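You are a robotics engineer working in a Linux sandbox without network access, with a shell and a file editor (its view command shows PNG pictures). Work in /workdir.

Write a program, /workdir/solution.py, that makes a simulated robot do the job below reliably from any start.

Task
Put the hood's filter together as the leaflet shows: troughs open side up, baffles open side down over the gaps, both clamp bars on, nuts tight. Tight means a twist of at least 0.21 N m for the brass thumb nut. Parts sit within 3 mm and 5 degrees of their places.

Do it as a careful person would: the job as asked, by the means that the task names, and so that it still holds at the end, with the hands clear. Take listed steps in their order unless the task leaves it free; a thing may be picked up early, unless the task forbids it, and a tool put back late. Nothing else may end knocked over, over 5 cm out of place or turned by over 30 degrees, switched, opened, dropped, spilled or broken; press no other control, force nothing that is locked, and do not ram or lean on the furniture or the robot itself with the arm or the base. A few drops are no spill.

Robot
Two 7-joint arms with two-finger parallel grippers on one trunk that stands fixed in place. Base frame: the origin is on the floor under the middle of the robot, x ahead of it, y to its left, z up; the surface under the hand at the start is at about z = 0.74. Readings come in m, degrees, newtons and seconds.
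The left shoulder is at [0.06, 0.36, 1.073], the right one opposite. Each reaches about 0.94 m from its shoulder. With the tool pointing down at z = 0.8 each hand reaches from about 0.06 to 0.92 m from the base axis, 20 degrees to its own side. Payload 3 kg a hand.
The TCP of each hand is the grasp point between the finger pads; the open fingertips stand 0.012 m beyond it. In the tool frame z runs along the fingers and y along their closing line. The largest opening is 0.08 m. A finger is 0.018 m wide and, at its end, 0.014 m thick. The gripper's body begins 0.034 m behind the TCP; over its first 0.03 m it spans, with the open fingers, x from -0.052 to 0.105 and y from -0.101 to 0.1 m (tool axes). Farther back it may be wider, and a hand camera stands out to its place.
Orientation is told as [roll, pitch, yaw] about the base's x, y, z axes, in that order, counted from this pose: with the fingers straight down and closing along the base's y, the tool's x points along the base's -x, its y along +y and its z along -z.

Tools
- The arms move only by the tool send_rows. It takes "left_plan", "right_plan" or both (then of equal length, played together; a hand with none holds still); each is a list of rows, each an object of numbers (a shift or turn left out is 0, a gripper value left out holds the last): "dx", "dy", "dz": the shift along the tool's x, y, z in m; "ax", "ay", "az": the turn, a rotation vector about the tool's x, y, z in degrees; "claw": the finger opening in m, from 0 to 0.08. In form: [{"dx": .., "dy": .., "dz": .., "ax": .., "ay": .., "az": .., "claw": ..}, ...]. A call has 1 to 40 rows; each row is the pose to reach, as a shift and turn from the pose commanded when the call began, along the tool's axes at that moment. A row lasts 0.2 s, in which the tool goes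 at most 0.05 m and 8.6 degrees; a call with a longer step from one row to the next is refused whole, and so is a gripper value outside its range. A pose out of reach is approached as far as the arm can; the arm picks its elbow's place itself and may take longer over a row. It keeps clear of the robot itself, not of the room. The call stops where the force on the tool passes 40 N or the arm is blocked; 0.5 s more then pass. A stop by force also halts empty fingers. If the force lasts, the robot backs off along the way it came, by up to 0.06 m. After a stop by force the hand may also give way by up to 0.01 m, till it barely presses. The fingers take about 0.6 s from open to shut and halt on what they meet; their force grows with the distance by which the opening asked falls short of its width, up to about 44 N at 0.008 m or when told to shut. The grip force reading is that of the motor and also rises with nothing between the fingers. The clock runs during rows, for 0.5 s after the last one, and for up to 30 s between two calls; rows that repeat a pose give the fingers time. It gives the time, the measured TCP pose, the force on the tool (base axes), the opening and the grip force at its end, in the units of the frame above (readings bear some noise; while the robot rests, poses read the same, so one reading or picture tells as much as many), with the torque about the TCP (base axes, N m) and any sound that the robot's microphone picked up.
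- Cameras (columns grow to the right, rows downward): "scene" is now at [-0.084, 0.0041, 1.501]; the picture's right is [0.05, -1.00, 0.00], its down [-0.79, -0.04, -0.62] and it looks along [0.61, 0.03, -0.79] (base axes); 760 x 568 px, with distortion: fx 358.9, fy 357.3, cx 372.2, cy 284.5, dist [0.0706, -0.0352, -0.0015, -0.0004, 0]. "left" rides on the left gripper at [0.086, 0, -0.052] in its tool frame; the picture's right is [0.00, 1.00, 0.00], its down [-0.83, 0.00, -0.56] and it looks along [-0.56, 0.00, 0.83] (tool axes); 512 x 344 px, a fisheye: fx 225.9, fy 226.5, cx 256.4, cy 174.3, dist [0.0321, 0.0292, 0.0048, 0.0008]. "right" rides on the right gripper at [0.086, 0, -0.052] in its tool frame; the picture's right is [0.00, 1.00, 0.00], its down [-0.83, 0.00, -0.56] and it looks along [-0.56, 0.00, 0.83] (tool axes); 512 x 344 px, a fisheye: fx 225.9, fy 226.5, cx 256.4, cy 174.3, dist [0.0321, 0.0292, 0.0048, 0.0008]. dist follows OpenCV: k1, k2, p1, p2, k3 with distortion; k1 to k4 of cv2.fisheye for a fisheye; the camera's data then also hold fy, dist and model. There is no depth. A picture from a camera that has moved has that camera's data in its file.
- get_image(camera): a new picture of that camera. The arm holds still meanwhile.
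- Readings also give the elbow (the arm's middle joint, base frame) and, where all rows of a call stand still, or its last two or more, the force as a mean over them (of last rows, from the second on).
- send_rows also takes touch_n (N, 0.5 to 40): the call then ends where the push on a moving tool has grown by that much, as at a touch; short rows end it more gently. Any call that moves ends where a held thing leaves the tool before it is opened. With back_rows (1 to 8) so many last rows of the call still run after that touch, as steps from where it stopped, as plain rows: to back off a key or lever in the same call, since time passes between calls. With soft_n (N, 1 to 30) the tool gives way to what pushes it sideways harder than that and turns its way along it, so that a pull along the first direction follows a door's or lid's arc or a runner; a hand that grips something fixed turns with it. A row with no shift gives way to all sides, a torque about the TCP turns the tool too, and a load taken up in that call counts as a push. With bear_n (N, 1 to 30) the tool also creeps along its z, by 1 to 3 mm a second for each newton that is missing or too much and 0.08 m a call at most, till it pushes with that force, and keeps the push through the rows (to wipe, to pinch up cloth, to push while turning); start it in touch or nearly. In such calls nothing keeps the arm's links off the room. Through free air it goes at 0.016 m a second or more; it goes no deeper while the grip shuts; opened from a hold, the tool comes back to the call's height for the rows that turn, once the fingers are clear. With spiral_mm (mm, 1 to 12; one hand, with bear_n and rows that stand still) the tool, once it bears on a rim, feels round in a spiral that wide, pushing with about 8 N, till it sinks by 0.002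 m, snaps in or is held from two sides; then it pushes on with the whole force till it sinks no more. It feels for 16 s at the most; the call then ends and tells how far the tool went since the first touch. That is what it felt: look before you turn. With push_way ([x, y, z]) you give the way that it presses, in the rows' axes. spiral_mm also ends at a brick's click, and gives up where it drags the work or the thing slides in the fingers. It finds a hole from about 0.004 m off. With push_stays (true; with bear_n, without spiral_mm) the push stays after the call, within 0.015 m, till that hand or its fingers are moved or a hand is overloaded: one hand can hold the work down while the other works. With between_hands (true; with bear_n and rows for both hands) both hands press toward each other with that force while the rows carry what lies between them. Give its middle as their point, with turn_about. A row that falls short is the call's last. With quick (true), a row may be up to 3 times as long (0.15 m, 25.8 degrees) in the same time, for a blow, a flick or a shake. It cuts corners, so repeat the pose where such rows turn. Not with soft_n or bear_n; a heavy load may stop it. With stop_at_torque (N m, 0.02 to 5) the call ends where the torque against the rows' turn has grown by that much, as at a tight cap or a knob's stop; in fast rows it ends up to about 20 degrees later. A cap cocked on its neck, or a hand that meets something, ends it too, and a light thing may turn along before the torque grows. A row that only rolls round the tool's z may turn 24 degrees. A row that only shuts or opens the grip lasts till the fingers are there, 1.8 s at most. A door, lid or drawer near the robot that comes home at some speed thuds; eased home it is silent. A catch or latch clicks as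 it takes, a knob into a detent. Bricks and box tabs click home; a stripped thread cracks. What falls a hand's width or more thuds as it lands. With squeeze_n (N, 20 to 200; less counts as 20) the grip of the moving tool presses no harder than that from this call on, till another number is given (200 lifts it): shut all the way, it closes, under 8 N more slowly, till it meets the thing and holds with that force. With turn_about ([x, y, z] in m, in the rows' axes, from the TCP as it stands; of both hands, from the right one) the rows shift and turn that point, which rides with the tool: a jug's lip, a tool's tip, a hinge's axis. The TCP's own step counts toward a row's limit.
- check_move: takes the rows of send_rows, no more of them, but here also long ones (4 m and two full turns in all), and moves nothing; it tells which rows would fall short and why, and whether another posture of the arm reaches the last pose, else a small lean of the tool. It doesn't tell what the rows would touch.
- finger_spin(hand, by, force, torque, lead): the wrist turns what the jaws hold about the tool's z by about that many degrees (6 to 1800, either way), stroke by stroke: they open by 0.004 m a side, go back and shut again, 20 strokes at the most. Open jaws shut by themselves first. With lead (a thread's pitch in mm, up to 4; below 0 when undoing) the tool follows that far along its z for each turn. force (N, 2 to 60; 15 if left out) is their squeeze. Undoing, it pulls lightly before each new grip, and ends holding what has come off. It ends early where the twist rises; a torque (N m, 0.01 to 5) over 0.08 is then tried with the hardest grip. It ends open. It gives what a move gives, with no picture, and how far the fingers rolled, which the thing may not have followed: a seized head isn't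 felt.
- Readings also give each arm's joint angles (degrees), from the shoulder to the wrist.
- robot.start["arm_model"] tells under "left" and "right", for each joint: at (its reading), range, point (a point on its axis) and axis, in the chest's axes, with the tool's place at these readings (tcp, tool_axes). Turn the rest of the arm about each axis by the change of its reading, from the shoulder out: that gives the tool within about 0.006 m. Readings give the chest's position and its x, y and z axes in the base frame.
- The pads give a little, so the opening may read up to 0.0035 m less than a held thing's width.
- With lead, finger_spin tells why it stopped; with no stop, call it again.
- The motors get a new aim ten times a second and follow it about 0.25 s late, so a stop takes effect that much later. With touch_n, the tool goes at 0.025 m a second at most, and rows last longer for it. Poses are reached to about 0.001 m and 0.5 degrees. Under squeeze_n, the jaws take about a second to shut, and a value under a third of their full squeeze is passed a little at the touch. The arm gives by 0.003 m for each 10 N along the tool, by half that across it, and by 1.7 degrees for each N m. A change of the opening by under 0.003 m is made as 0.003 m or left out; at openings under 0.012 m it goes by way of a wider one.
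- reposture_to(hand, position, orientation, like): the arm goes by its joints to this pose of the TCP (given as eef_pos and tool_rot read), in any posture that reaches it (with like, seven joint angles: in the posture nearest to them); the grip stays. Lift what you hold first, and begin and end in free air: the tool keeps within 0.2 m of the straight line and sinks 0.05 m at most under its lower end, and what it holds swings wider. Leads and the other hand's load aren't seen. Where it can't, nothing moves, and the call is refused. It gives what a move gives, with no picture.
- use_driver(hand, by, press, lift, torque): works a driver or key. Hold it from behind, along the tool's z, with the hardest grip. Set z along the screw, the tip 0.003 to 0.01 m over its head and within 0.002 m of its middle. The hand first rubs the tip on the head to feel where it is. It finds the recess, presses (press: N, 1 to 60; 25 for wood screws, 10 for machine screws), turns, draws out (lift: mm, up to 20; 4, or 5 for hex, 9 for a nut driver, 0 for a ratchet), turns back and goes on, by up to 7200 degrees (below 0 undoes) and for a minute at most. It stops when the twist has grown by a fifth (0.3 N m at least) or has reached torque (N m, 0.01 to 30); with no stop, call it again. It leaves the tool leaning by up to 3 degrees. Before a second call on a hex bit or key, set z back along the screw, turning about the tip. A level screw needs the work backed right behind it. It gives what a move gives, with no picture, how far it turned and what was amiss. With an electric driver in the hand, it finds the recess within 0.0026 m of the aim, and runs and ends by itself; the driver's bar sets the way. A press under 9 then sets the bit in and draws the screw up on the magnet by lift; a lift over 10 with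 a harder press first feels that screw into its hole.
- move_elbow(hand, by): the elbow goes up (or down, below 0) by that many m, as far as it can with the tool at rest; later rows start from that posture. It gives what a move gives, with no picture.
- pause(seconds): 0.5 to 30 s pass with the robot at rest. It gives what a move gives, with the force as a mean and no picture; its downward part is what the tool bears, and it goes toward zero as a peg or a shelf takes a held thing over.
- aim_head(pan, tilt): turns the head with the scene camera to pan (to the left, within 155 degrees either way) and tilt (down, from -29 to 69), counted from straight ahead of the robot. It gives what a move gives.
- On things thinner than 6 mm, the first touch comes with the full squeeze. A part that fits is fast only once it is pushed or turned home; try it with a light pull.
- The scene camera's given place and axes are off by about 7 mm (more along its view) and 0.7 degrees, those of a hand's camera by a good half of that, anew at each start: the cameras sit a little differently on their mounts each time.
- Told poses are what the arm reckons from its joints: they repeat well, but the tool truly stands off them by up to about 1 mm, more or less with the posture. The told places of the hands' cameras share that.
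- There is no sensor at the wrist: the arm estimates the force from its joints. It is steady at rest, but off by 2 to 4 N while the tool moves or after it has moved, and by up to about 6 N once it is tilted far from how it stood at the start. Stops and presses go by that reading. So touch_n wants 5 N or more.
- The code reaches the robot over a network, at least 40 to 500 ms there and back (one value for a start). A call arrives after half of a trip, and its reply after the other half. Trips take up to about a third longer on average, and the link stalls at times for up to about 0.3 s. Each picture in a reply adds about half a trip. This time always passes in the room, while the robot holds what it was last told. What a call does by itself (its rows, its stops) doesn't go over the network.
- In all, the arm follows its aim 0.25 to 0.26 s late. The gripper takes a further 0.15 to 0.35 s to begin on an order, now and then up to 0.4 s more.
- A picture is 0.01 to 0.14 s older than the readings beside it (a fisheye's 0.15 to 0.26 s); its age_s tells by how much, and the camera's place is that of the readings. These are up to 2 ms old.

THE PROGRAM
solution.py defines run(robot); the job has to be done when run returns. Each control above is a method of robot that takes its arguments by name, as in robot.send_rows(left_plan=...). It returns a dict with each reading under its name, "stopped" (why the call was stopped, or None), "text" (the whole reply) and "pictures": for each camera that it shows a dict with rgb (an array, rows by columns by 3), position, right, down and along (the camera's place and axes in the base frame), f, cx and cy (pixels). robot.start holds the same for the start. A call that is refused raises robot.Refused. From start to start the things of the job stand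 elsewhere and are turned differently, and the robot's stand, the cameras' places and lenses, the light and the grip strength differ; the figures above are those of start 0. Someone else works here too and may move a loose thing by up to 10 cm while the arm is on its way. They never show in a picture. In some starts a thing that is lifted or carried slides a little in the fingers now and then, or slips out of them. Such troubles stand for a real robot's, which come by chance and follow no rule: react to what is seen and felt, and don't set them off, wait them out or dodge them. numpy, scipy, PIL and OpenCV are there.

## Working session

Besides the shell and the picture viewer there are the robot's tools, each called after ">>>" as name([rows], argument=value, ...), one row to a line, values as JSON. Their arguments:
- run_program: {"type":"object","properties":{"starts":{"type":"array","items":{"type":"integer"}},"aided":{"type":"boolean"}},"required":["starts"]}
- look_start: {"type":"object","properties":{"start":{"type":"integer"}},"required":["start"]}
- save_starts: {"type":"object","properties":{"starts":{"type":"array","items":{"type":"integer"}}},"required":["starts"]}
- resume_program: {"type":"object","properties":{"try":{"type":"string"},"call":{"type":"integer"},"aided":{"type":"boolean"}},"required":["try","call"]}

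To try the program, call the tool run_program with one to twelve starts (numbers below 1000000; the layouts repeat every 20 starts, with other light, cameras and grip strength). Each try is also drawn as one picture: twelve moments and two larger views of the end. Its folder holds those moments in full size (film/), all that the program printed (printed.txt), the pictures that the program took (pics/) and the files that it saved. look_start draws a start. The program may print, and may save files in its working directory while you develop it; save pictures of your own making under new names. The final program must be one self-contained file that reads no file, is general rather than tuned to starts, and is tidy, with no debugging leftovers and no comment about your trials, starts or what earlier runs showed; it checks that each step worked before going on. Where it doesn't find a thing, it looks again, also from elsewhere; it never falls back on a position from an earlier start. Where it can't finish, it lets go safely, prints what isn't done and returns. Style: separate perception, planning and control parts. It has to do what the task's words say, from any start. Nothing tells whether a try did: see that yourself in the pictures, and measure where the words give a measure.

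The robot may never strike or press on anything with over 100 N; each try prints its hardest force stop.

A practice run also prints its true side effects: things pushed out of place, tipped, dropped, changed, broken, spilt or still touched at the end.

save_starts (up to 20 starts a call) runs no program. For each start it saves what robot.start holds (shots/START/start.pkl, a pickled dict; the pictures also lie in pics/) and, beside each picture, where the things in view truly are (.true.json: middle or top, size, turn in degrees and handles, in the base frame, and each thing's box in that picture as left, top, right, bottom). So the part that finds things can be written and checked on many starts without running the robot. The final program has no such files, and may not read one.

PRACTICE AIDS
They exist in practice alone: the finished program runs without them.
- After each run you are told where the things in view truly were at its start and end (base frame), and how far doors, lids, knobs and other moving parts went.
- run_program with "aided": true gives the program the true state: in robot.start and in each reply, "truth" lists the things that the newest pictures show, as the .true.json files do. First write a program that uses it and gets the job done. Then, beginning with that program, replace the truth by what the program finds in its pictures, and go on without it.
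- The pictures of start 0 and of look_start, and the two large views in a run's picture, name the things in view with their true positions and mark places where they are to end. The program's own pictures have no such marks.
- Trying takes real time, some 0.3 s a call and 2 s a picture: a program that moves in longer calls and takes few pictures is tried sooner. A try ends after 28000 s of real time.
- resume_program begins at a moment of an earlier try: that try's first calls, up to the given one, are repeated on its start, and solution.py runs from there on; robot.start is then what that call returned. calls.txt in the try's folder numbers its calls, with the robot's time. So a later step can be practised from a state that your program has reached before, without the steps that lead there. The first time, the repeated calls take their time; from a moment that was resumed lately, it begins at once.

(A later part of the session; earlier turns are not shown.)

View /workdir/tmp/a.png

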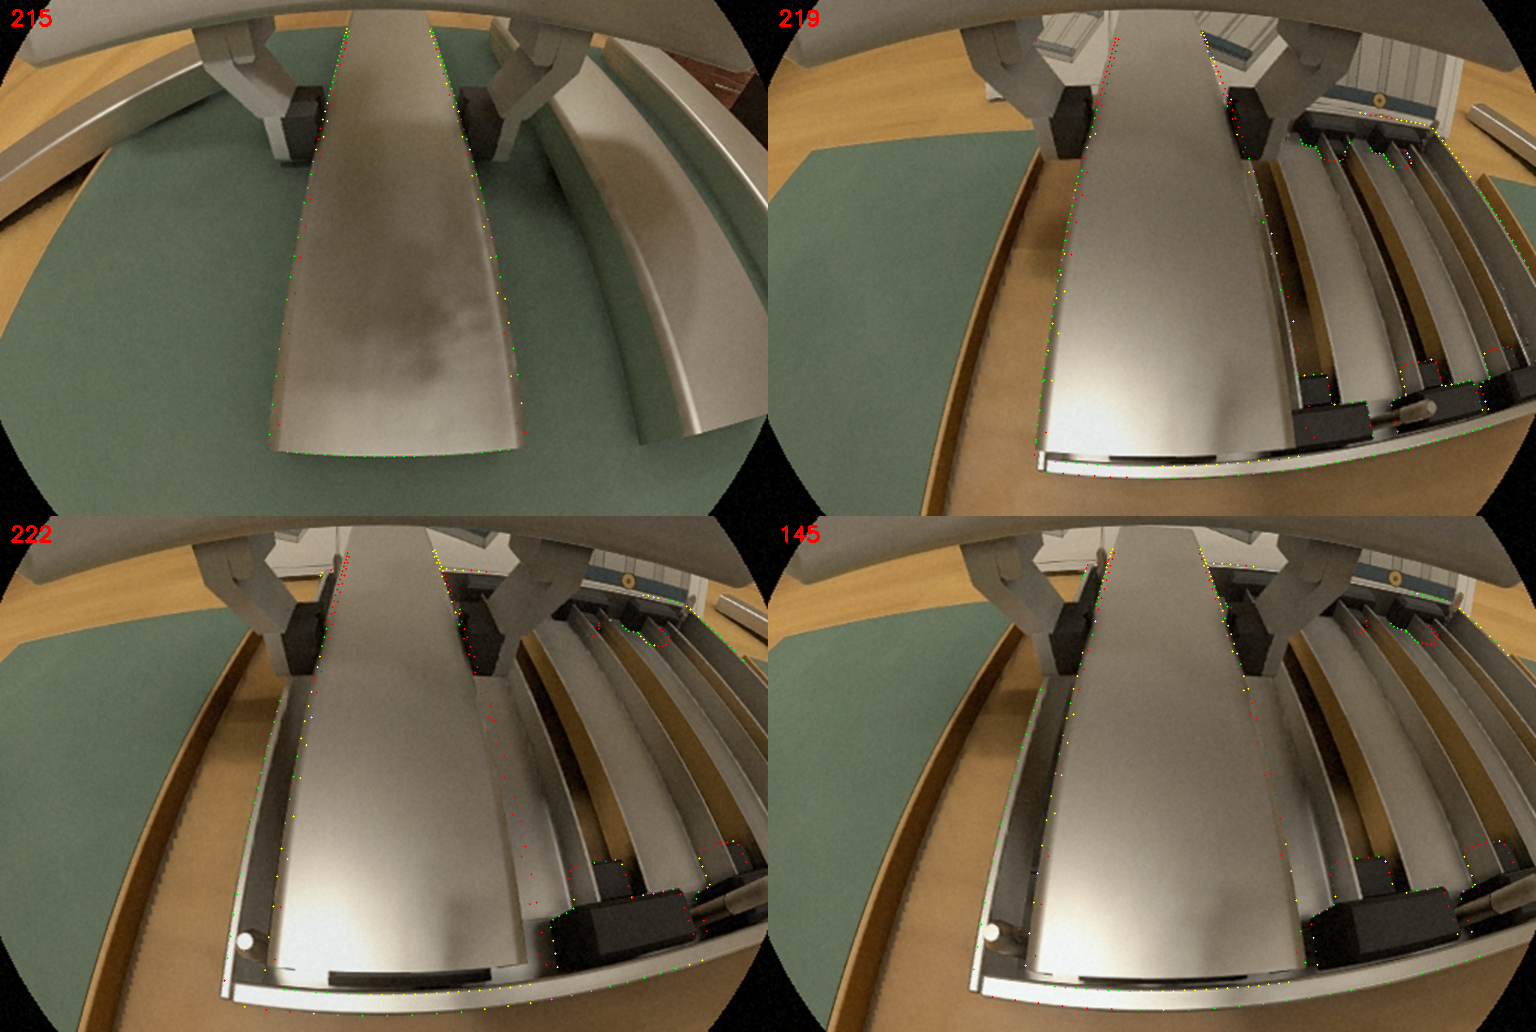

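```bash
cd /workdir && ls src dev runs && wc -l src/* && cat src/a_head.py src/b_shapes.py
```

```text
dev:
base.py
build.sh
col.py
ex1.py
ex2.py
ex3.py
ex4.py
fit0.py
geo.py
hooks.py
lay.py
lg.sh
lib.py
sheet.py
short.py
sv1.py
t1.py
t10.py
t11.py
t12.py
t13.py
t14.py
t15.py
t16.py
t2.py
t3.py
t4.py
t5.py
t6.py
t7.py
t8.py
t9.py
v.py
x5.py

runs:
002_start0
003_start0
004_start0
005_start0
006_start0
007_start0
008_start10
008_start14
008_start17
008_start3
009_start5
010_start0
010_start1
011_start0
011_start16
012_start16

src:
a_head.py
b_shapes.py
c_find.py
c_see.py
c_world.py
d_kin.py
d_plan.py
e_arm.py
f_job.py
  100 src/a_head.py
  158 src/b_shapes.py
  145 src/c_find.py
  271 src/c_see.py
  148 src/c_world.py
  134 src/d_kin.py
  158 src/d_plan.py
   99 src/e_arm.py
  441 src/f_job.py
 1654 total
"""Assemble a baffle filter: three troughs, four baffles, two clamp bars, two thumb nuts.

The file has four parts: geometry and the shapes of the parts, perception, planning, control.
Lengths are in metres, angles in degrees unless a name says otherwise.
"""
import math
from collections import namedtuple
from itertools import chain

import cv2
import numpy as np
from scipy.optimize import least_squares
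from scipy.spatial.transform import Rotation

# ======================================================================================
# Geometry
# ======================================================================================

UP = np.array([0.0, 0.0, 1.0])
TOOL_DOWN = np.diag([-1.0, 1.0, -1.0])      # the tool's axes at roll = pitch = yaw = 0


def turn(vector):
    """Rotation matrix of a rotation vector in radians."""
    return cv2.Rodrigues(np.asarray(vector, float))[0]


def turn_vector(matrix):
    return Rotation.from_matrix(matrix).as_rotvec()


def about(axis, degrees):
    return turn(np.eye(3)["xyz".index(axis)] * math.radians(degrees))


def unit(v):
    v = np.asarray(v, float)
    return v / np.maximum(np.linalg.norm(v, axis=-1, keepdims=True), 1e-12)


def wrap(angle, period=360.0):
    return (angle + period / 2) % period - period / 2


def angle_between(a, b):
    return math.degrees(math.acos(np.clip(unit(a) @ unit(b), -1, 1)))


class Pose:
    """A rigid placement: position p and axes R (as columns)."""

    def __init__(self, p=(0, 0, 0), R=np.eye(3)):
        self.p = np.array(p, float)
        self.R = np.array(R, float)

    @staticmethod
    def flat(x, y, z, yaw=0.0):
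        return Pose((x, y, z), about("z", yaw))

    def __matmul__(self, other):
        return Pose(self.R @ other.p + self.p, self.R @ other.R)

    def inv(self):
        return Pose(-self.R.T @ self.p, self.R.T)

    def apply(self, points):
        return np.asarray(points, float) @ self.R.T + self.p

    def shifted(self, shift):
        return Pose(self.p + shift, self.R)

    def raised(self, height):
        return self.shifted(height * UP)

    def at_height(self, z):
        return self.raised(z - self.p[2])

    def nudged(self, step):
        """Moved by step[:3] and turned by step[3:] (radians), both in its own axes."""
        return self @ Pose(step[:3], turn(step[3:]))

    def backed(self, distance):
        """Moved against its own z, as a hand that draws back."""
        return self.shifted(-distance * self.R[:, 2])

    def step_to(self, other):
        return np.r_[self.R.T @ (other.p - self.p), turn_vector(self.R.T @ other.R)]

    @property
    def yaw(self):
        return math.degrees(math.atan2(self.R[1, 0] - self.R[0, 1], self.R[0, 0] + self.R[1, 1]))

    @property
    def tilt(self):
        return angle_between(self.R[:, 2], UP)


def tool_pose(position, yaw=0.0, pitch=0.0):
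    """A hand pointing down; a positive pitch turns its camera towards straight down."""
    return Pose(position, about("z", yaw) @ about("y", pitch) @ TOOL_DOWN)


# ======================================================================================
# Shapes (given in millimetres, kept in metres)
# ======================================================================================

MM = 0.001
TABLE = 0.74
BOARD = TABLE + 0.012                       # top of the boards that the parts lie on
LEAFLET_HALF_WIDTH, LEAFLET_HEIGHT, LEAFLET_LEAN = 0.21, 0.265, 0.585


class Shape:
    """Samples along a thing's edges, and boxes that stand for it where it blocks the view."""

    def __init__(self, name, size=(0, 0, 0), colour=None):
        self.name, self.colour = name, colour
        self.length, self.width, self.height = np.array(size) * MM
        self.edges = np.zeros((0, 4, 3))    # point, tangent and the normals of the two faces
        self.colours = np.zeros(0, "U5")
        self.creases = np.zeros(0, bool)    # shows even where both faces are in view
        self.boxes = np.zeros((0, 2, 3))
        self.dark = np.zeros(0, bool)

    def edge(self, colour, a, b, faces, spacing, crease=False):
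        a, b = np.array(a, float), np.array(b, float)
        count = max(1, round(np.linalg.norm(b - a) / spacing))
        rows = [[(a + (b - a) * (k + 0.5) / count) * MM, unit(b - a), *faces] for k in range(count)]
        self.edges = np.concatenate([self.edges, rows])
        self.colours = np.r_[self.colours, [colour] * count]
        self.creases = np.r_[self.creases, [crease] * count]

    def solid(self, x, y, z, dark=False):
        self.boxes = np.concatenate([self.boxes, [np.sort([x, y, z]).T * MM]])
        self.dark = np.r_[self.dark, dark]

    def prism(self, colour, corners, z, spacing, edges="top side foot", creases=""):
        """The edges of an upright prism whose corners run anticlockwise."""
        corners = np.array(corners, float)
        sides = np.roll(corners, -1, 0) - corners
        normals = unit(np.c_[sides[:, 1], -sides[:, 0], np.zeros(len(sides))])
        for k, (a, b) in enumerate(zip(corners, corners + sides)):
            lines = {"top": ((*a, z[1]), (*b, z[1]), (normals[k], UP)),
                     "foot": ((*a, z[0]), (*b, z[0]), (normals[k], -UP)),
                     "side": ((*a, z[0]), (*a, z[1]), (normals[k], normals[k - 1]))}
            for name in edges.split():
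                self.edge(colour, *lines[name], spacing, name in creases)

    def box(self, colour, x, y, z, spacing, **options):
        (x0, x1), (y0, y1) = sorted(x), sorted(y)
        self.prism(colour, [(x0, y0), (x1, y0), (x1, y1), (x0, y1)], z, spacing, **options)
        self.solid(x, y, z, colour == "black")

    def cylinder(self, colour, x, y, radius, z, count, **options):
        angles = np.arange(count) * 2 * math.pi / count
        ring = np.c_[np.cos(angles), np.sin(angles)] * radius / math.cos(math.pi / count) ** 0.7
        self.prism(colour, ring + (x, y), z, 2.0, **options)
        half = 0.68 * radius
        if z[1] > z[0]:
            self.solid((x - half, x + half), (y - half, y + half), z)


def frame_shape():
    """x runs along the channels, y along the bars; the origin lies on the table."""
    shape = Shape("frame", (212, 262, 42))
    for end in (-1, 1):
        for y in (-90, -30, 30, 90):
            shape.box("black", (85.1 * end, 100.5 * end), (y - 17.6, y + 17.6), (4.8, 21.8), 4)
            shape.box("black", (70.8 * end, 85.0 * end), (y - 8.1, y + 8.1), (4.8, 12.1), 4)
        shape.solid((101 * end, 105.5 * end), (-130, 130), (0, 24.9), dark=True)   # mirrors the blocks
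        shape.solid((-105, 105), (128 * end, 130.3 * end), (0, 25.6))
        shape.solid((-85, 85), (99 * end, 100.5 * end), (0, 18))
        x, y = 105.6 * end, 130.4 * end
        shape.edge("steel", (x, -128, 24.9), (x, 128, 24.9), ((end, 0, 0), UP), 5, crease=True)
        shape.edge("steel", (-103, y, 25.6), (103, y, 25.6), ((0, end, 0), UP), 5, crease=True)
    return shape


def trough_shape():
    shape = Shape("trough", (168, 42, 14), "steel")
    shape.solid((-84, 84), (-21, 21), (-7, -6))
    for side in (-1, 1):
        x, y = 84 * side, 21.2 * side
        shape.solid((-84, 84), (19.8 * side, 21 * side), (-7, 7))
        shape.edge("steel", (-84, y, 7), (84, y, 7), ((0, side, 0), UP), 4, crease=True)
        shape.edge("steel", (x, -18, -6), (x, 18, -6), ((side, 0, 0), UP), 1.5, crease=True)
    return shape


def baffle_shape():
    shape = Shape("baffle", (200, 42, 16), "steel")
    shape.solid((-100, 100), (-19, 19), (-8, 7.8))
    shape.solid((-100, 100), (-20.8, 20.8), (-8, 5.8))
    for side in (-1, 1):
        x, flat, wall = 100.1 * side, 19.1 * side, 21 * side
        shape.edge("steel", (-100, flat, 8), (100, flat, 8), ((0, side, 0), UP), 8, crease=True)
        shape.edge("steel", (-100, wall, 6.3), (100, wall, 6.3), ((0, side, 0), UP), 5)
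        shape.edge("steel", (x, -18, 8), (x, 18, 8), ((side, 0, 0), UP), 1.5, crease=True)
    return shape


def bar_shape(on_stud=False):
    shape = Shape("bar", (262, 23, 8), "blue")
    shape.box("blue", (-131.1, 131.1), (-11.5, 11.5), (-4, 4), 4, edges="top", creases="top")
    if on_stud:
        shape.cylinder("steel", 0, 0, 3.0, (4, 11.3), 16, edges="side")
    for x in () if on_stud else (-121, 0, 121):
        shape.cylinder("black", x, 0, 3.1, (4, 4), 16, edges="top", creases="top")
    return shape


def nut_shape():
    """A knurled disc on a boss."""
    shape = Shape("nut", (27, 27, 14), "brass")
    shape.cylinder("brass", 0, 0, 13.4, (-2.8, 7), 32, creases="top")
    shape.cylinder("brass", 0, 0, 7.0, (-7, -2.8), 16, edges="side foot")
    shape.cylinder("black", 0, 0, 2.95, (7, 7), 16, edges="top", creases="top")
    shape.cylinder("black", 0, 0, 2.95, (-7, -7), 16, edges="foot", creases="foot")
    return shape


def leaflet_shape():
    """Only its lower edge, which x points away from."""
    shape = Shape("leaflet")
    shape.edge("steel", (2, -200, 4), (2, 200, 4), (unit((-1, 0, LEAFLET_LEAN)), -UP), 4)
    shape.solid((5, 6), (-200, 200), (0, 1))
    return shape


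def hand_shape(opening):
    """The fingers and the gripper's body, a little oversize, in the tool's axes."""
    shape, half = Shape("hand"), opening / MM / 2
    for side in (-1, 1):
        shape.solid((-10, 10), ((half + 1) * side, (half + 16) * side), (-14, 14))
        shape.solid((-12, 12), ((half + 7) * side, (half + 30) * side), (-28, -6))
        shape.solid((-12, 12), ((half + 12) * side, (half + 42) * side), (-50, -20))
    shape.solid((-50, 32), (-104, 104), (-100, -37))
    return shape


FRAME, TROUGH, BAFFLE, NUT = frame_shape(), trough_shape(), baffle_shape(), nut_shape()
BAR, BAR_ON_STUD, LEAFLET = bar_shape(), bar_shape(on_stud=True), leaflet_shape()


class Place:
    """Where a part belongs in the frame."""

    def __init__(self, name, shape, x, y, z, yaw=0):
        self.name, self.shape = name, shape
        self.seat = Pose.flat(x * MM, y * MM, z * MM, yaw)


NUT_RUN = 0.006                             # how far a nut runs down from where it is set on its stud
NEAR_BAR, FAR_BAR = Place("near bar", BAR, -94, 0, 30, 90), Place("far bar", BAR, 94, 0, 30, 90)
FAR_NUT, NEAR_NUT = Place("far nut", NUT, 94, 0, 47), Place("near nut", NUT, -94, 0, 47)
PLACES = [*(Place(f"trough {k + 1}", TROUGH, 0, y, 11) for k, y in enumerate((-60, 0, 60))),
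          *(Place(f"baffle {k + 1}", BAFFLE, 0, y, 18) for k, y in enumerate((90, 30, -30, -90))),
          NEAR_BAR, FAR_BAR, FAR_NUT, NEAR_NUT]
```

```bash
cd /workdir && cat src/c_see.py src/c_world.py
```

```text
# ======================================================================================
# Perception: pictures
# ======================================================================================

# Colours as stretches of the plane (log red/green, log green/blue), counted from the boards' green.
BOARD_GREEN = np.array([-0.12, 0.23])
COLOURS = {"green": ((-0.02, -0.02), (0.03, 0.03), 0.07),
           "wood": ((0.42, 0.27), (0.54, 0.52), 0.09),
           "steel": ((0.15, -0.16), (0.34, 0.10), 0.07),
           "blue": ((-0.06, -0.32), (0.07, -0.23), 0.07)}


def blur(image, sigma):
    return cv2.GaussianBlur(image, (0, 0), sigma)


def ramp(value, low, high):
    return np.clip((value - low) / (high - low), 0, 1)


class Picture:
    """A picture with its lens, its place and the hand that stands in its view."""

    def __init__(self, data, mount=Pose(), tool=None, opening=0.08):
        self.data, self.tool = data, tool
        self.hand = [(hand_shape(opening), tool)] if tool else []
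        self.given = Pose(data["position"], np.array([data["right"], data["down"], data["along"]]).T)
        self.camera = self.given @ mount
        self.fisheye = data["model"] == "fisheye"
        self.rgb = blur(np.asarray(data["rgb"], np.float32), 0.6)
        logs = np.log(blur(self.rgb, 0.8) + 4)
        self.light = logs.mean(2)
        chroma = -np.diff(logs, axis=2)
        green = BOARD_GREEN
        for tolerance in (0.12, 0.06):
            sample = chroma[::3, ::3][self.light[::3, ::3] > 3.6]
            sample = sample[np.abs(sample - green).max(1) < tolerance]
            green = np.median(sample, axis=0) if len(sample) > 150 else green
        self.chroma = (chroma - green).astype(np.float32)
        self.layers = {}

    def layer(self, colour):
        """How much each pixel looks like the colour, from 0 to 1."""
        if colour not in self.layers:
            self.layers[colour] = self._likeness(colour).astype(np.float32)
        return self.layers[colour]

    def _likeness(self, colour):
        red, yellow = self.chroma[..., 0], self.chroma[..., 1]
        if colour == "black":
            return np.clip((5.2 - self.light) / 2.4, 0, 1)
        if colour == "blue":
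            return ramp(-yellow - 0.3 * np.maximum(red, 0), 0.0, 0.24)
        if colour == "brass":
            return ramp(yellow - np.maximum(0.2 + 0.55 * red, 1.1 * red - 0.02), 0.0, 0.14)
        if colour == "metal":
            return 1 - np.maximum(self.layer("green"), ramp(yellow, 0.14, 0.28))
        a, b, width = (np.array(v, np.float32) for v in COLOURS[colour])
        along = np.clip((self.chroma - a) @ (b - a) / ((b - a) @ (b - a)), 0, 1)
        distance = np.linalg.norm(self.chroma - a - along[..., None] * (b - a), axis=2)
        return ramp(distance, 1.6 * width, 0.6 * width)

    def pixels(self, points):
        c, k = self.camera.inv().apply(points), self.data["dist"]
        if self.fisheye:
            radius = np.hypot(c[..., 0], c[..., 1]) + 1e-12
            angle = np.arctan2(radius, c[..., 2])
            scale = angle * np.polyval([*k[::-1], 1], angle ** 2) / radius
            x, y = c[..., 0] * scale, c[..., 1] * scale
        else:
            a, b = (np.clip(c[..., i] / np.maximum(c[..., 2], 1e-3), -1.4, 1.4) for i in (0, 1))
            r2 = a * a + b * b
            scale = np.polyval([k[4], k[1], k[0], 1], r2)
            x = a * scale + 2 * k[2] * a * b + k[3] * (r2 + 2 * a * a)
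            y = b * scale + 2 * k[3] * a * b + k[2] * (r2 + 2 * b * b)
        return np.stack([self.data["f"] * x + self.data["cx"], self.data["fy"] * y + self.data["cy"]], -1)

    def inside(self, pixels, border=4):
        height, width = self.light.shape
        u, v = pixels[..., 0], pixels[..., 1]
        within = (u > border) & (v > border) & (u < width - border) & (v < height - border)
        if self.fisheye:
            within &= np.hypot(u - width / 2, v - height / 2) < 0.5 * width - border
        return within

    @staticmethod
    def sample(image, pixels):
        return cv2.remap(image, pixels.astype(np.float32), None, cv2.INTER_LINEAR,
                         borderMode=cv2.BORDER_REPLICATE)

    def first_hits(self, points, things):
        """For the ray to each point: the share of its length at which it meets a thing, and
        whether that thing is dark."""
        nearest, dark = np.full(len(points), np.inf), np.zeros(len(points), bool)
        for shape, pose in self.hand + list(things):
            eye = pose.inv().apply(self.camera.p)
            ways = ((points - self.camera.p) @ pose.R + 1e-9).astype(np.float32)
            cuts = (shape.boxes - eye).astype(np.float32)[None] / ways[:, None, None]
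            enter = np.minimum(cuts[:, :, 0], cuts[:, :, 1]).max(2)
            leave = np.maximum(cuts[:, :, 0], cuts[:, :, 1]).min(2)
            enter = np.where((enter < leave) & (enter > 0), enter, np.inf)
            closer = enter.min(1) < nearest
            dark = np.where(closer, shape.dark[enter.argmin(1)], dark)
            nearest = np.minimum(nearest, enter.min(1))
        return nearest, dark


# ======================================================================================
# Perception: fitting a shape's edges
# ======================================================================================

PITCH = 0.5                                 # pixels between the samples across an edge


class Edges:
    """The edges of a shape that a picture can show, and the contrast found across each."""

    def __init__(self, picture, shape, pose, things, reach):
        own, tangent, face_a, face_b = shape.edges.transpose(1, 0, 2)
        sight = unit(pose.inv().apply(picture.camera.p) - own)
        sees_a, sees_b = (sight * face_a).sum(1) > 0, (sight * face_b).sum(1) > 0
        outward = unit(np.cross(tangent, sight))
        lean = np.where((sees_a & sees_b)[:, None], face_a, face_a + face_b)
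        outward *= np.sign((outward * lean).sum(1, keepdims=True))
        keep = (sees_a != sees_b) | (sees_b & shape.creases)
        keep &= np.abs((tangent * sight).sum(1)) < 0.95
        keep &= picture.inside(picture.pixels(pose.apply(own)))
        keep = np.flatnonzero(keep)
        probes = pose.apply(own + 0.5 * MM * (outward + sight))[keep]
        hit, dark = picture.first_hits(probes, [(shape, pose), *things])
        keep = keep[(hit > 0.995) & ~(dark & (shape.colours[keep] == "black"))]
        self.index, self.count = keep, len(keep)
        self.own, self.colours = own[keep], shape.colours[keep]
        self._project(picture, pose, tangent[keep], outward[keep])
        self.offsets = np.arange(-reach, reach + PITCH / 2, PITCH)
        self.peaks = self.places = np.zeros((0, len(self.offsets)))
        if self.count:
            self._measure(picture, reach)

    def _project(self, picture, pose, tangent, outward):
        """Where each sample lies, and how far a step of the pose moves it across its edge."""
        self.at = picture.pixels(pose.apply(self.own))
        moved = picture.pixels(pose.apply(self.own[:, None] + 1e-5 * np.eye(3)))
        flow = (moved - self.at[:, None]) / 1e-5
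        self.along = unit(np.einsum("nk,nkp->np", tangent, flow))
        self.across = self.along[:, ::-1] * (1, -1)
        self.across *= np.sign(np.einsum("nk,nkp,np->n", outward, flow, self.across))[:, None]
        slope = np.einsum("nkp,np->nk", flow, self.across)
        self.slopes = np.c_[slope, np.cross(self.own, slope)]

    def _measure(self, picture, reach):
        """Rates each local peak of contrast from 0 to 1; the shape's colour belongs inside."""
        pad = 6
        span = np.arange(-reach - pad * PITCH, reach + (pad + 0.5) * PITCH, PITCH)
        lines = self.at[:, None] + span[:, None] * self.across[:, None]
        profile = sum(picture.sample(picture.rgb, lines + k * self.along[:, None])
                      for k in (-1.5, 0, 1.5)) / 3

        def shifted(table, k):
            return table[:, pad + k:len(span) - pad + k]

        steep = np.linalg.norm(np.roll(profile, -1, 1) - np.roll(profile, 1, 1), axis=2)
        left, middle, right = (shifted(steep, k) for k in (-1, 0, 1))
        level = (shifted(profile, -3) + shifted(profile, 3)).mean(2) / 2
        contrast = (middle / (4.0 + 0.04 * level)) ** 2
        likeness = np.zeros(steep.shape)
        for colour in set(self.colours):
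            rows = self.colours == colour
            likeness[rows] = picture.sample(picture.layer(colour), lines[rows])
        sense = np.clip(2.5 * (shifted(likeness, -5) - shifted(likeness, 5)), -1, 1)
        is_peak = (middle >= left) & (middle > right) & picture.inside(shifted(lines, 0), 2)
        self.peaks = is_peak * contrast / (1 + contrast) * (0.5 + 0.5 * sense)
        bend = np.minimum(left - 2 * middle + right, -1e-6)
        self.places = self.offsets + PITCH * np.clip(0.5 * (left - right) / bend, -0.5, 0.5)

    def nearness(self, sigma):
        """For each sample and offset, the rating of the best peak within about sigma pixels."""
        table = self.peaks.copy()
        for k in range(1, min(int(2.5 * sigma / PITCH), len(self.offsets) - 1) + 1):
            fade = math.exp(-0.5 * (k * PITCH / sigma) ** 2)
            table[:, k:] = np.maximum(table[:, k:], fade * self.peaks[:, :-k])
            table[:, :-k] = np.maximum(table[:, :-k], fade * self.peaks[:, k:])
        return table

    def rate(self, table, steps):
        columns = np.rint((steps @ self.slopes.T - self.offsets[0]) / PITCH).astype(int)
        return table[np.arange(self.count), np.clip(columns, 0, len(self.offsets) - 1)].sum(1)

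    def match(self, step, sigma):
        """The peak that each sample takes after a step of the pose, and its weight."""
        miss = self.places - (self.slopes @ step)[:, None]
        rating = self.peaks * np.exp(-0.5 * (miss / sigma) ** 2)
        rows, best = np.arange(self.count), rating.argmax(1)
        return self.places[rows, best], rating[rows, best]


class Fit:
    """A fitted pose, the mean rating of its edges, and its covariance in its own axes."""

    def __init__(self, pose, support=0.0, covariance=np.eye(6), count=0):
        self.pose, self.support, self.covariance, self.count = pose, support, covariance, count
        self.doubt = np.sqrt(np.diag(covariance))


def spread_of(x=0.0, y=0.0, z=0.0, roll=0.0, pitch=0.0, yaw=0.0):
    """How far a pose may be off, in millimetres and degrees along its own axes."""
    return np.r_[np.array([x, y, z]) * MM, np.radians([roll, pitch, yaw])] + 1e-7


def coarse_step(views, offset, spread, sigma):
    """The best step of the pose, by drawing ever closer round the best of many random ones."""
    random = np.random.default_rng(0)
    mean, covariance = -offset / spread / 2, np.eye(6)
    for stage in range(8):
        tables = [edges.nearness(max(1.2, sigma * 0.75 ** stage)) for edges in views]
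        draws = random.multivariate_normal(mean, covariance, 1500 if stage == 0 else 400, method="cholesky")
        draws[0], draws[1] = mean, 0
        score = sum(edges.rate(table, draws * spread) for edges, table in zip(views, tables))
        score = score - 0.5 * ((draws + offset / spread) ** 2).sum(1)
        best = draws[np.argsort(-score)[:30]]
        mean, covariance = best[0], np.cov(best.T) + 1e-4 * np.eye(6)
    return mean * spread


def fine_step(views, offset, spread, noise=1.2):
    step, slopes = np.zeros(6), np.concatenate([edges.slopes for edges in views]) / noise
    for sigma in (1.5, 1.2, 1.0, 0.8, 0.8):
        places, weights = map(np.concatenate, zip(*(edges.match(step, sigma) for edges in views)))
        covariance = np.linalg.inv(slopes.T * weights @ slopes + np.diag(spread ** -2.0))
        step = covariance @ (slopes.T * weights @ places / noise - offset / spread ** 2)
    return step, covariance


def fit(pictures, shape, guess, spread, things=(), reaches=(16, 8)):
    """Fits a shape's edges near a guess; things are (shape, pose) pairs that block the view."""
    pose = guess
    for stage, reach in enumerate((*reaches, 4, 4)):
        views = [Edges(picture, shape, pose, things, reach) for picture in pictures]
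        count = sum(edges.count for edges in views)
        if count < 12:
            return Fit(guess)
        offset = guess.step_to(pose)
        if stage < len(reaches):
            step = coarse_step(views, offset, spread, reach / 4)
        else:
            step, covariance = fine_step(views, offset, spread)
        pose = pose.nudged(step)
    support = sum(edges.match(step, 1.0)[1].sum() for edges in views) / count
    return Fit(pose, support, covariance, count)


def calibrate(sightings, guess):
    """The camera's mount and the frame's place that best explain fits from several sides.

    sightings holds pairs of a picture and the frame's fit in it, with all six axes free."""
    slack = np.diag(spread_of(0.4, 0.4, 0.4, 0.1, 0.1, 0.1) ** 2)     # the arm's own error
    weights = [np.linalg.inv(np.linalg.cholesky(found.covariance + slack)) for _, found in sightings]

    def unpack(x):
        return Pose().nudged(x[:6]), guess.nudged(np.r_[x[6:8], 0, 0, 0, x[8]])

    def misfit(x):
        mount, frame = unpack(x)
        misses = [weight @ found.pose.step_to(picture.camera @ (picture.given @ mount).inv() @ frame)
                  for weight, (picture, found) in zip(weights, sightings)]
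        return np.concatenate([*misses, x[:6] / spread_of(6, 6, 6, 0.6, 0.6, 0.6)])

    result = least_squares(misfit, np.zeros(9), x_scale=1e-3, loss="soft_l1", f_scale=2.0)
    return (*unpack(result.x), np.abs(result.fun).max())


# ======================================================================================
# Perception: what lies where
# ======================================================================================

# The mean rating of its edges from which a thing counts as seen.
SURE = {FRAME: 0.42, TROUGH: 0.5, BAFFLE: 0.45, BAR: 0.3, BAR_ON_STUD: 0.3, NUT: 0.33, LEAFLET: 0.5}
AMID_STEEL = 0.45                           # the share of it that is left with the frame as the background
CHANNELS = (TROUGH, BAFFLE)
LEVELS = (BOARD, TABLE, BOARD + 0.008)      # what flat parts lie on: a board, the table, the bars' rests


def kin_of(shape):
    """The shapes that look alike from afar."""
    return CHANNELS if shape in CHANNELS else (shape,)


class Part:
    """A part that is not in its place yet."""

    def __init__(self, shape, pose, score=1.0):
        self.shape, self.pose, self.score = shape, pose, score
        self.examined = False               # seen from close by
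        self.home = None                    # where it was first picked up
        self.failures = []                  # sides and tool poses of grasps that did not work


def resting_ways(shape):
    """The ways in which a part may lie: the height of its middle, its lean, how far it may be off."""
    if shape is NUT:
        flat, tipped = spread_of(3, 3, 1.5, 2, 2), spread_of(3, 3, 3, 12, 12)
        ways = [(level + 0.007, np.eye(3), flat) for level in (BOARD, TABLE, TABLE + 0.026)]
        return ways + [(TABLE + 0.0135, about("z", way) @ about("y", tilt), tipped)
                       for way in range(0, 360, 45) for tilt in (58, 88)]
    level, loose = TABLE + shape.height / 2, spread_of(6, 4, 3, 4, 2, 2.5)
    leans = [(0.012, 0, 0), (0, 0, 0), (0.02, 0, 0), (0.028, 0, 0),
             (0.008, 0, 5), (0.008, 0, -5), (0.0065, 16, 0), (0.0065, -16, 0)]
    return [(level + lift, about("y", pitch) @ about("x", roll), loose) for lift, roll, pitch in leans]


def locate_part(pictures, shape, guess, things):
    """The best fit over all the ways in which the part may lie where it shows."""
    eye, fits = pictures[-1].camera.p, [fit(pictures, shape, guess, spread_of(3, 3, 3, 4, 2, 2), things)]
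    for height, lean, spread in resting_ways(shape):
        middle = eye + (guess.p - eye) * (height - eye[2]) / (guess.p[2] - eye[2])
        fits.append(fit(pictures, shape, Pose(middle, about("z", guess.yaw) @ lean), spread, things))
    found = max(fits, key=lambda each: each.support - 0.02 * (each.pose.tilt > 4))
    for level in LEVELS:
        if found.pose.tilt < 3 and abs(found.pose.p[2] - level - shape.height / 2) < 0.0028:
            found.pose = Pose.flat(*found.pose.p[:2], level + shape.height / 2, found.pose.yaw)
    return found


def locate_held(picture, shape, hold, things, fresh=False):
    """A held part's pose in the tool's axes, or None. Once gripped, only x, z and pitch can slip."""
    play = 1.0 if fresh else 0.1
    sideways = dict(y=0.7 * play, roll=0.7 * play, yaw=0.5 * play * (shape is not NUT))
    near, far = (fit([picture], shape, picture.tool @ hold, spread_of(x=x, z=z, pitch=pitch, **sideways), things)
                 for x, z, pitch in ((1.5, 0.7, 0.8), (12, 4, 8)))
    found = far if far.support > near.support + 0.04 else near
    return picture.tool.inv() @ found.pose if found.support > SURE[shape] * (1 if fresh else AMID_STEEL) else None


class World:
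    """What is known about the things on the table."""

    def __init__(self):
        self.frame = self.leaflet = None
        self.overview = self.front_view = None
        self.scene_shift = np.zeros(3)      # the scene camera's error, as the hands' cameras tell it
        self.loose, self.seated, self.tight = [], [], []
        self.blanks = []                    # things that a close look showed to be no parts

    def contents(self, frame, skip=None):
        return [(place.shape, frame @ place.seat) for place in self.seated if place is not skip]

    def assembly(self, skip=None):
        return [(FRAME, self.frame)] + self.contents(self.frame, skip)

    def track_frame(self, pictures, things=()):
        """Fits the frame where it was, or else where it has been moved. False if it isn't seen."""
        def fit_at(guess, views):
            return fit(views, FRAME, Pose.flat(*guess.p[:2], TABLE, guess.yaw),
                       spread_of(4, 4, 0.8, 0.25, 0.25, 1.2), [*self.contents(guess), *things])

        found = fit_at(self.frame, pictures)
        if found.support < SURE[FRAME] + 0.1:
            guesses = (self.frame, find_frame(pictures[-1], self.frame))
            fits = [fit_at(guess, pictures[-1:]) for guess in guesses if guess]
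            found = max(found, *fits, key=lambda each: each.support + 0.05 * (each is found))
        if found.support > SURE[FRAME]:
            self.frame = found.pose
        return found.support > SURE[FRAME]

    def take_overview(self, picture):
        """Keeps a scene picture and finds the leaflet in it; a hand's picture refines its distance."""
        self.overview = picture
        self.leaflet = find_leaflet(picture, self.frame) or self.leaflet
        if self.leaflet and self.front_view:
            found = fit([self.front_view], LEAFLET, self.leaflet, spread_of(8, yaw=1.5), self.assembly()[:1], (24, 8))
            if found.support > SURE[LEAFLET]:
                self.leaflet = found.pose

    def seat_of(self, place, pictures, things=()):
        """Where a place lies. A stud is taken from the bar around it, which shows best."""
        seat = self.frame @ place.seat
        if place.shape is NUT:
            bar = NEAR_BAR if place is NEAR_NUT else FAR_BAR
            found = fit(pictures, BAR_ON_STUD, self.frame @ bar.seat, spread_of(0.8, 0.8, 0.5, 0.2, 0.2, 0.3),
                        [*self.assembly(bar), *things], reaches=(6,))
            if found.support > SURE[BAR_ON_STUD]:
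                seat = found.pose @ bar.seat.inv() @ place.seat
        return seat

    def survey(self, picture, shapes):
        """Adds the loose parts that a picture of the table shows."""
        least = 0.55 if shapes is CHANNELS else 0.42
        for score, shape, pose in find_parts(picture, shapes, self.frame, self.leaflet, least=least):
            known = self.loose + [part for part in self.blanks if part.shape in shapes and score < 0.8]
            if all(np.linalg.norm((part.pose.p - pose.p)[:2]) > 0.022 for part in known):
                self.loose.append(Part(shape, pose, score))

    def examine(self, part, pictures):
        """Finds a part in close pictures, where it was or where it has gone. False if it isn't seen."""
        shapes = (part.shape,) if part.examined else kin_of(part.shape)
        hits = find_parts(pictures[-1], kin_of(part.shape), self.frame, self.leaflet,
                          around(part.pose.p, 0.24), least=0.3)
        guesses = sorted((pose for _, _, pose in hits), key=lambda pose: np.linalg.norm(pose.p - part.pose.p))
        guesses = [part.pose] * part.examined + guesses[:3]
        for guess in guesses:
            fits = {shape: locate_part(pictures, shape, guess, self.assembly()) for shape in shapes}
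            shape = max(fits, key=lambda each: fits[each].support)
            if fits[shape].support > SURE[shape] and fits[shape].count > 30:
                part.shape, part.pose, part.examined = shape, fits[shape].pose, True
                self.loose = [other for other in self.loose if other is part
                              or room_around(other.pose.p, shape, part.pose) > 0]
                return True
        return False

    def misfit(self, place, pictures, drop=0.0):
        """A seated part's fit, and whether it lies as it should."""
        seat = (self.frame @ place.seat).raised(-drop)
        found = fit(pictures, place.shape, seat, spread_of(2.5, 2.5, 2.5, 2, 2, 1.5 * (place.shape is not NUT)),
                    self.assembly(place))
        step = seat.step_to(found.pose)
        right = np.linalg.norm(step[:3]) < 0.003 and np.linalg.norm(step[3:]) < math.radians(4)
        return found, right and found.support > AMID_STEEL * SURE[place.shape]
```

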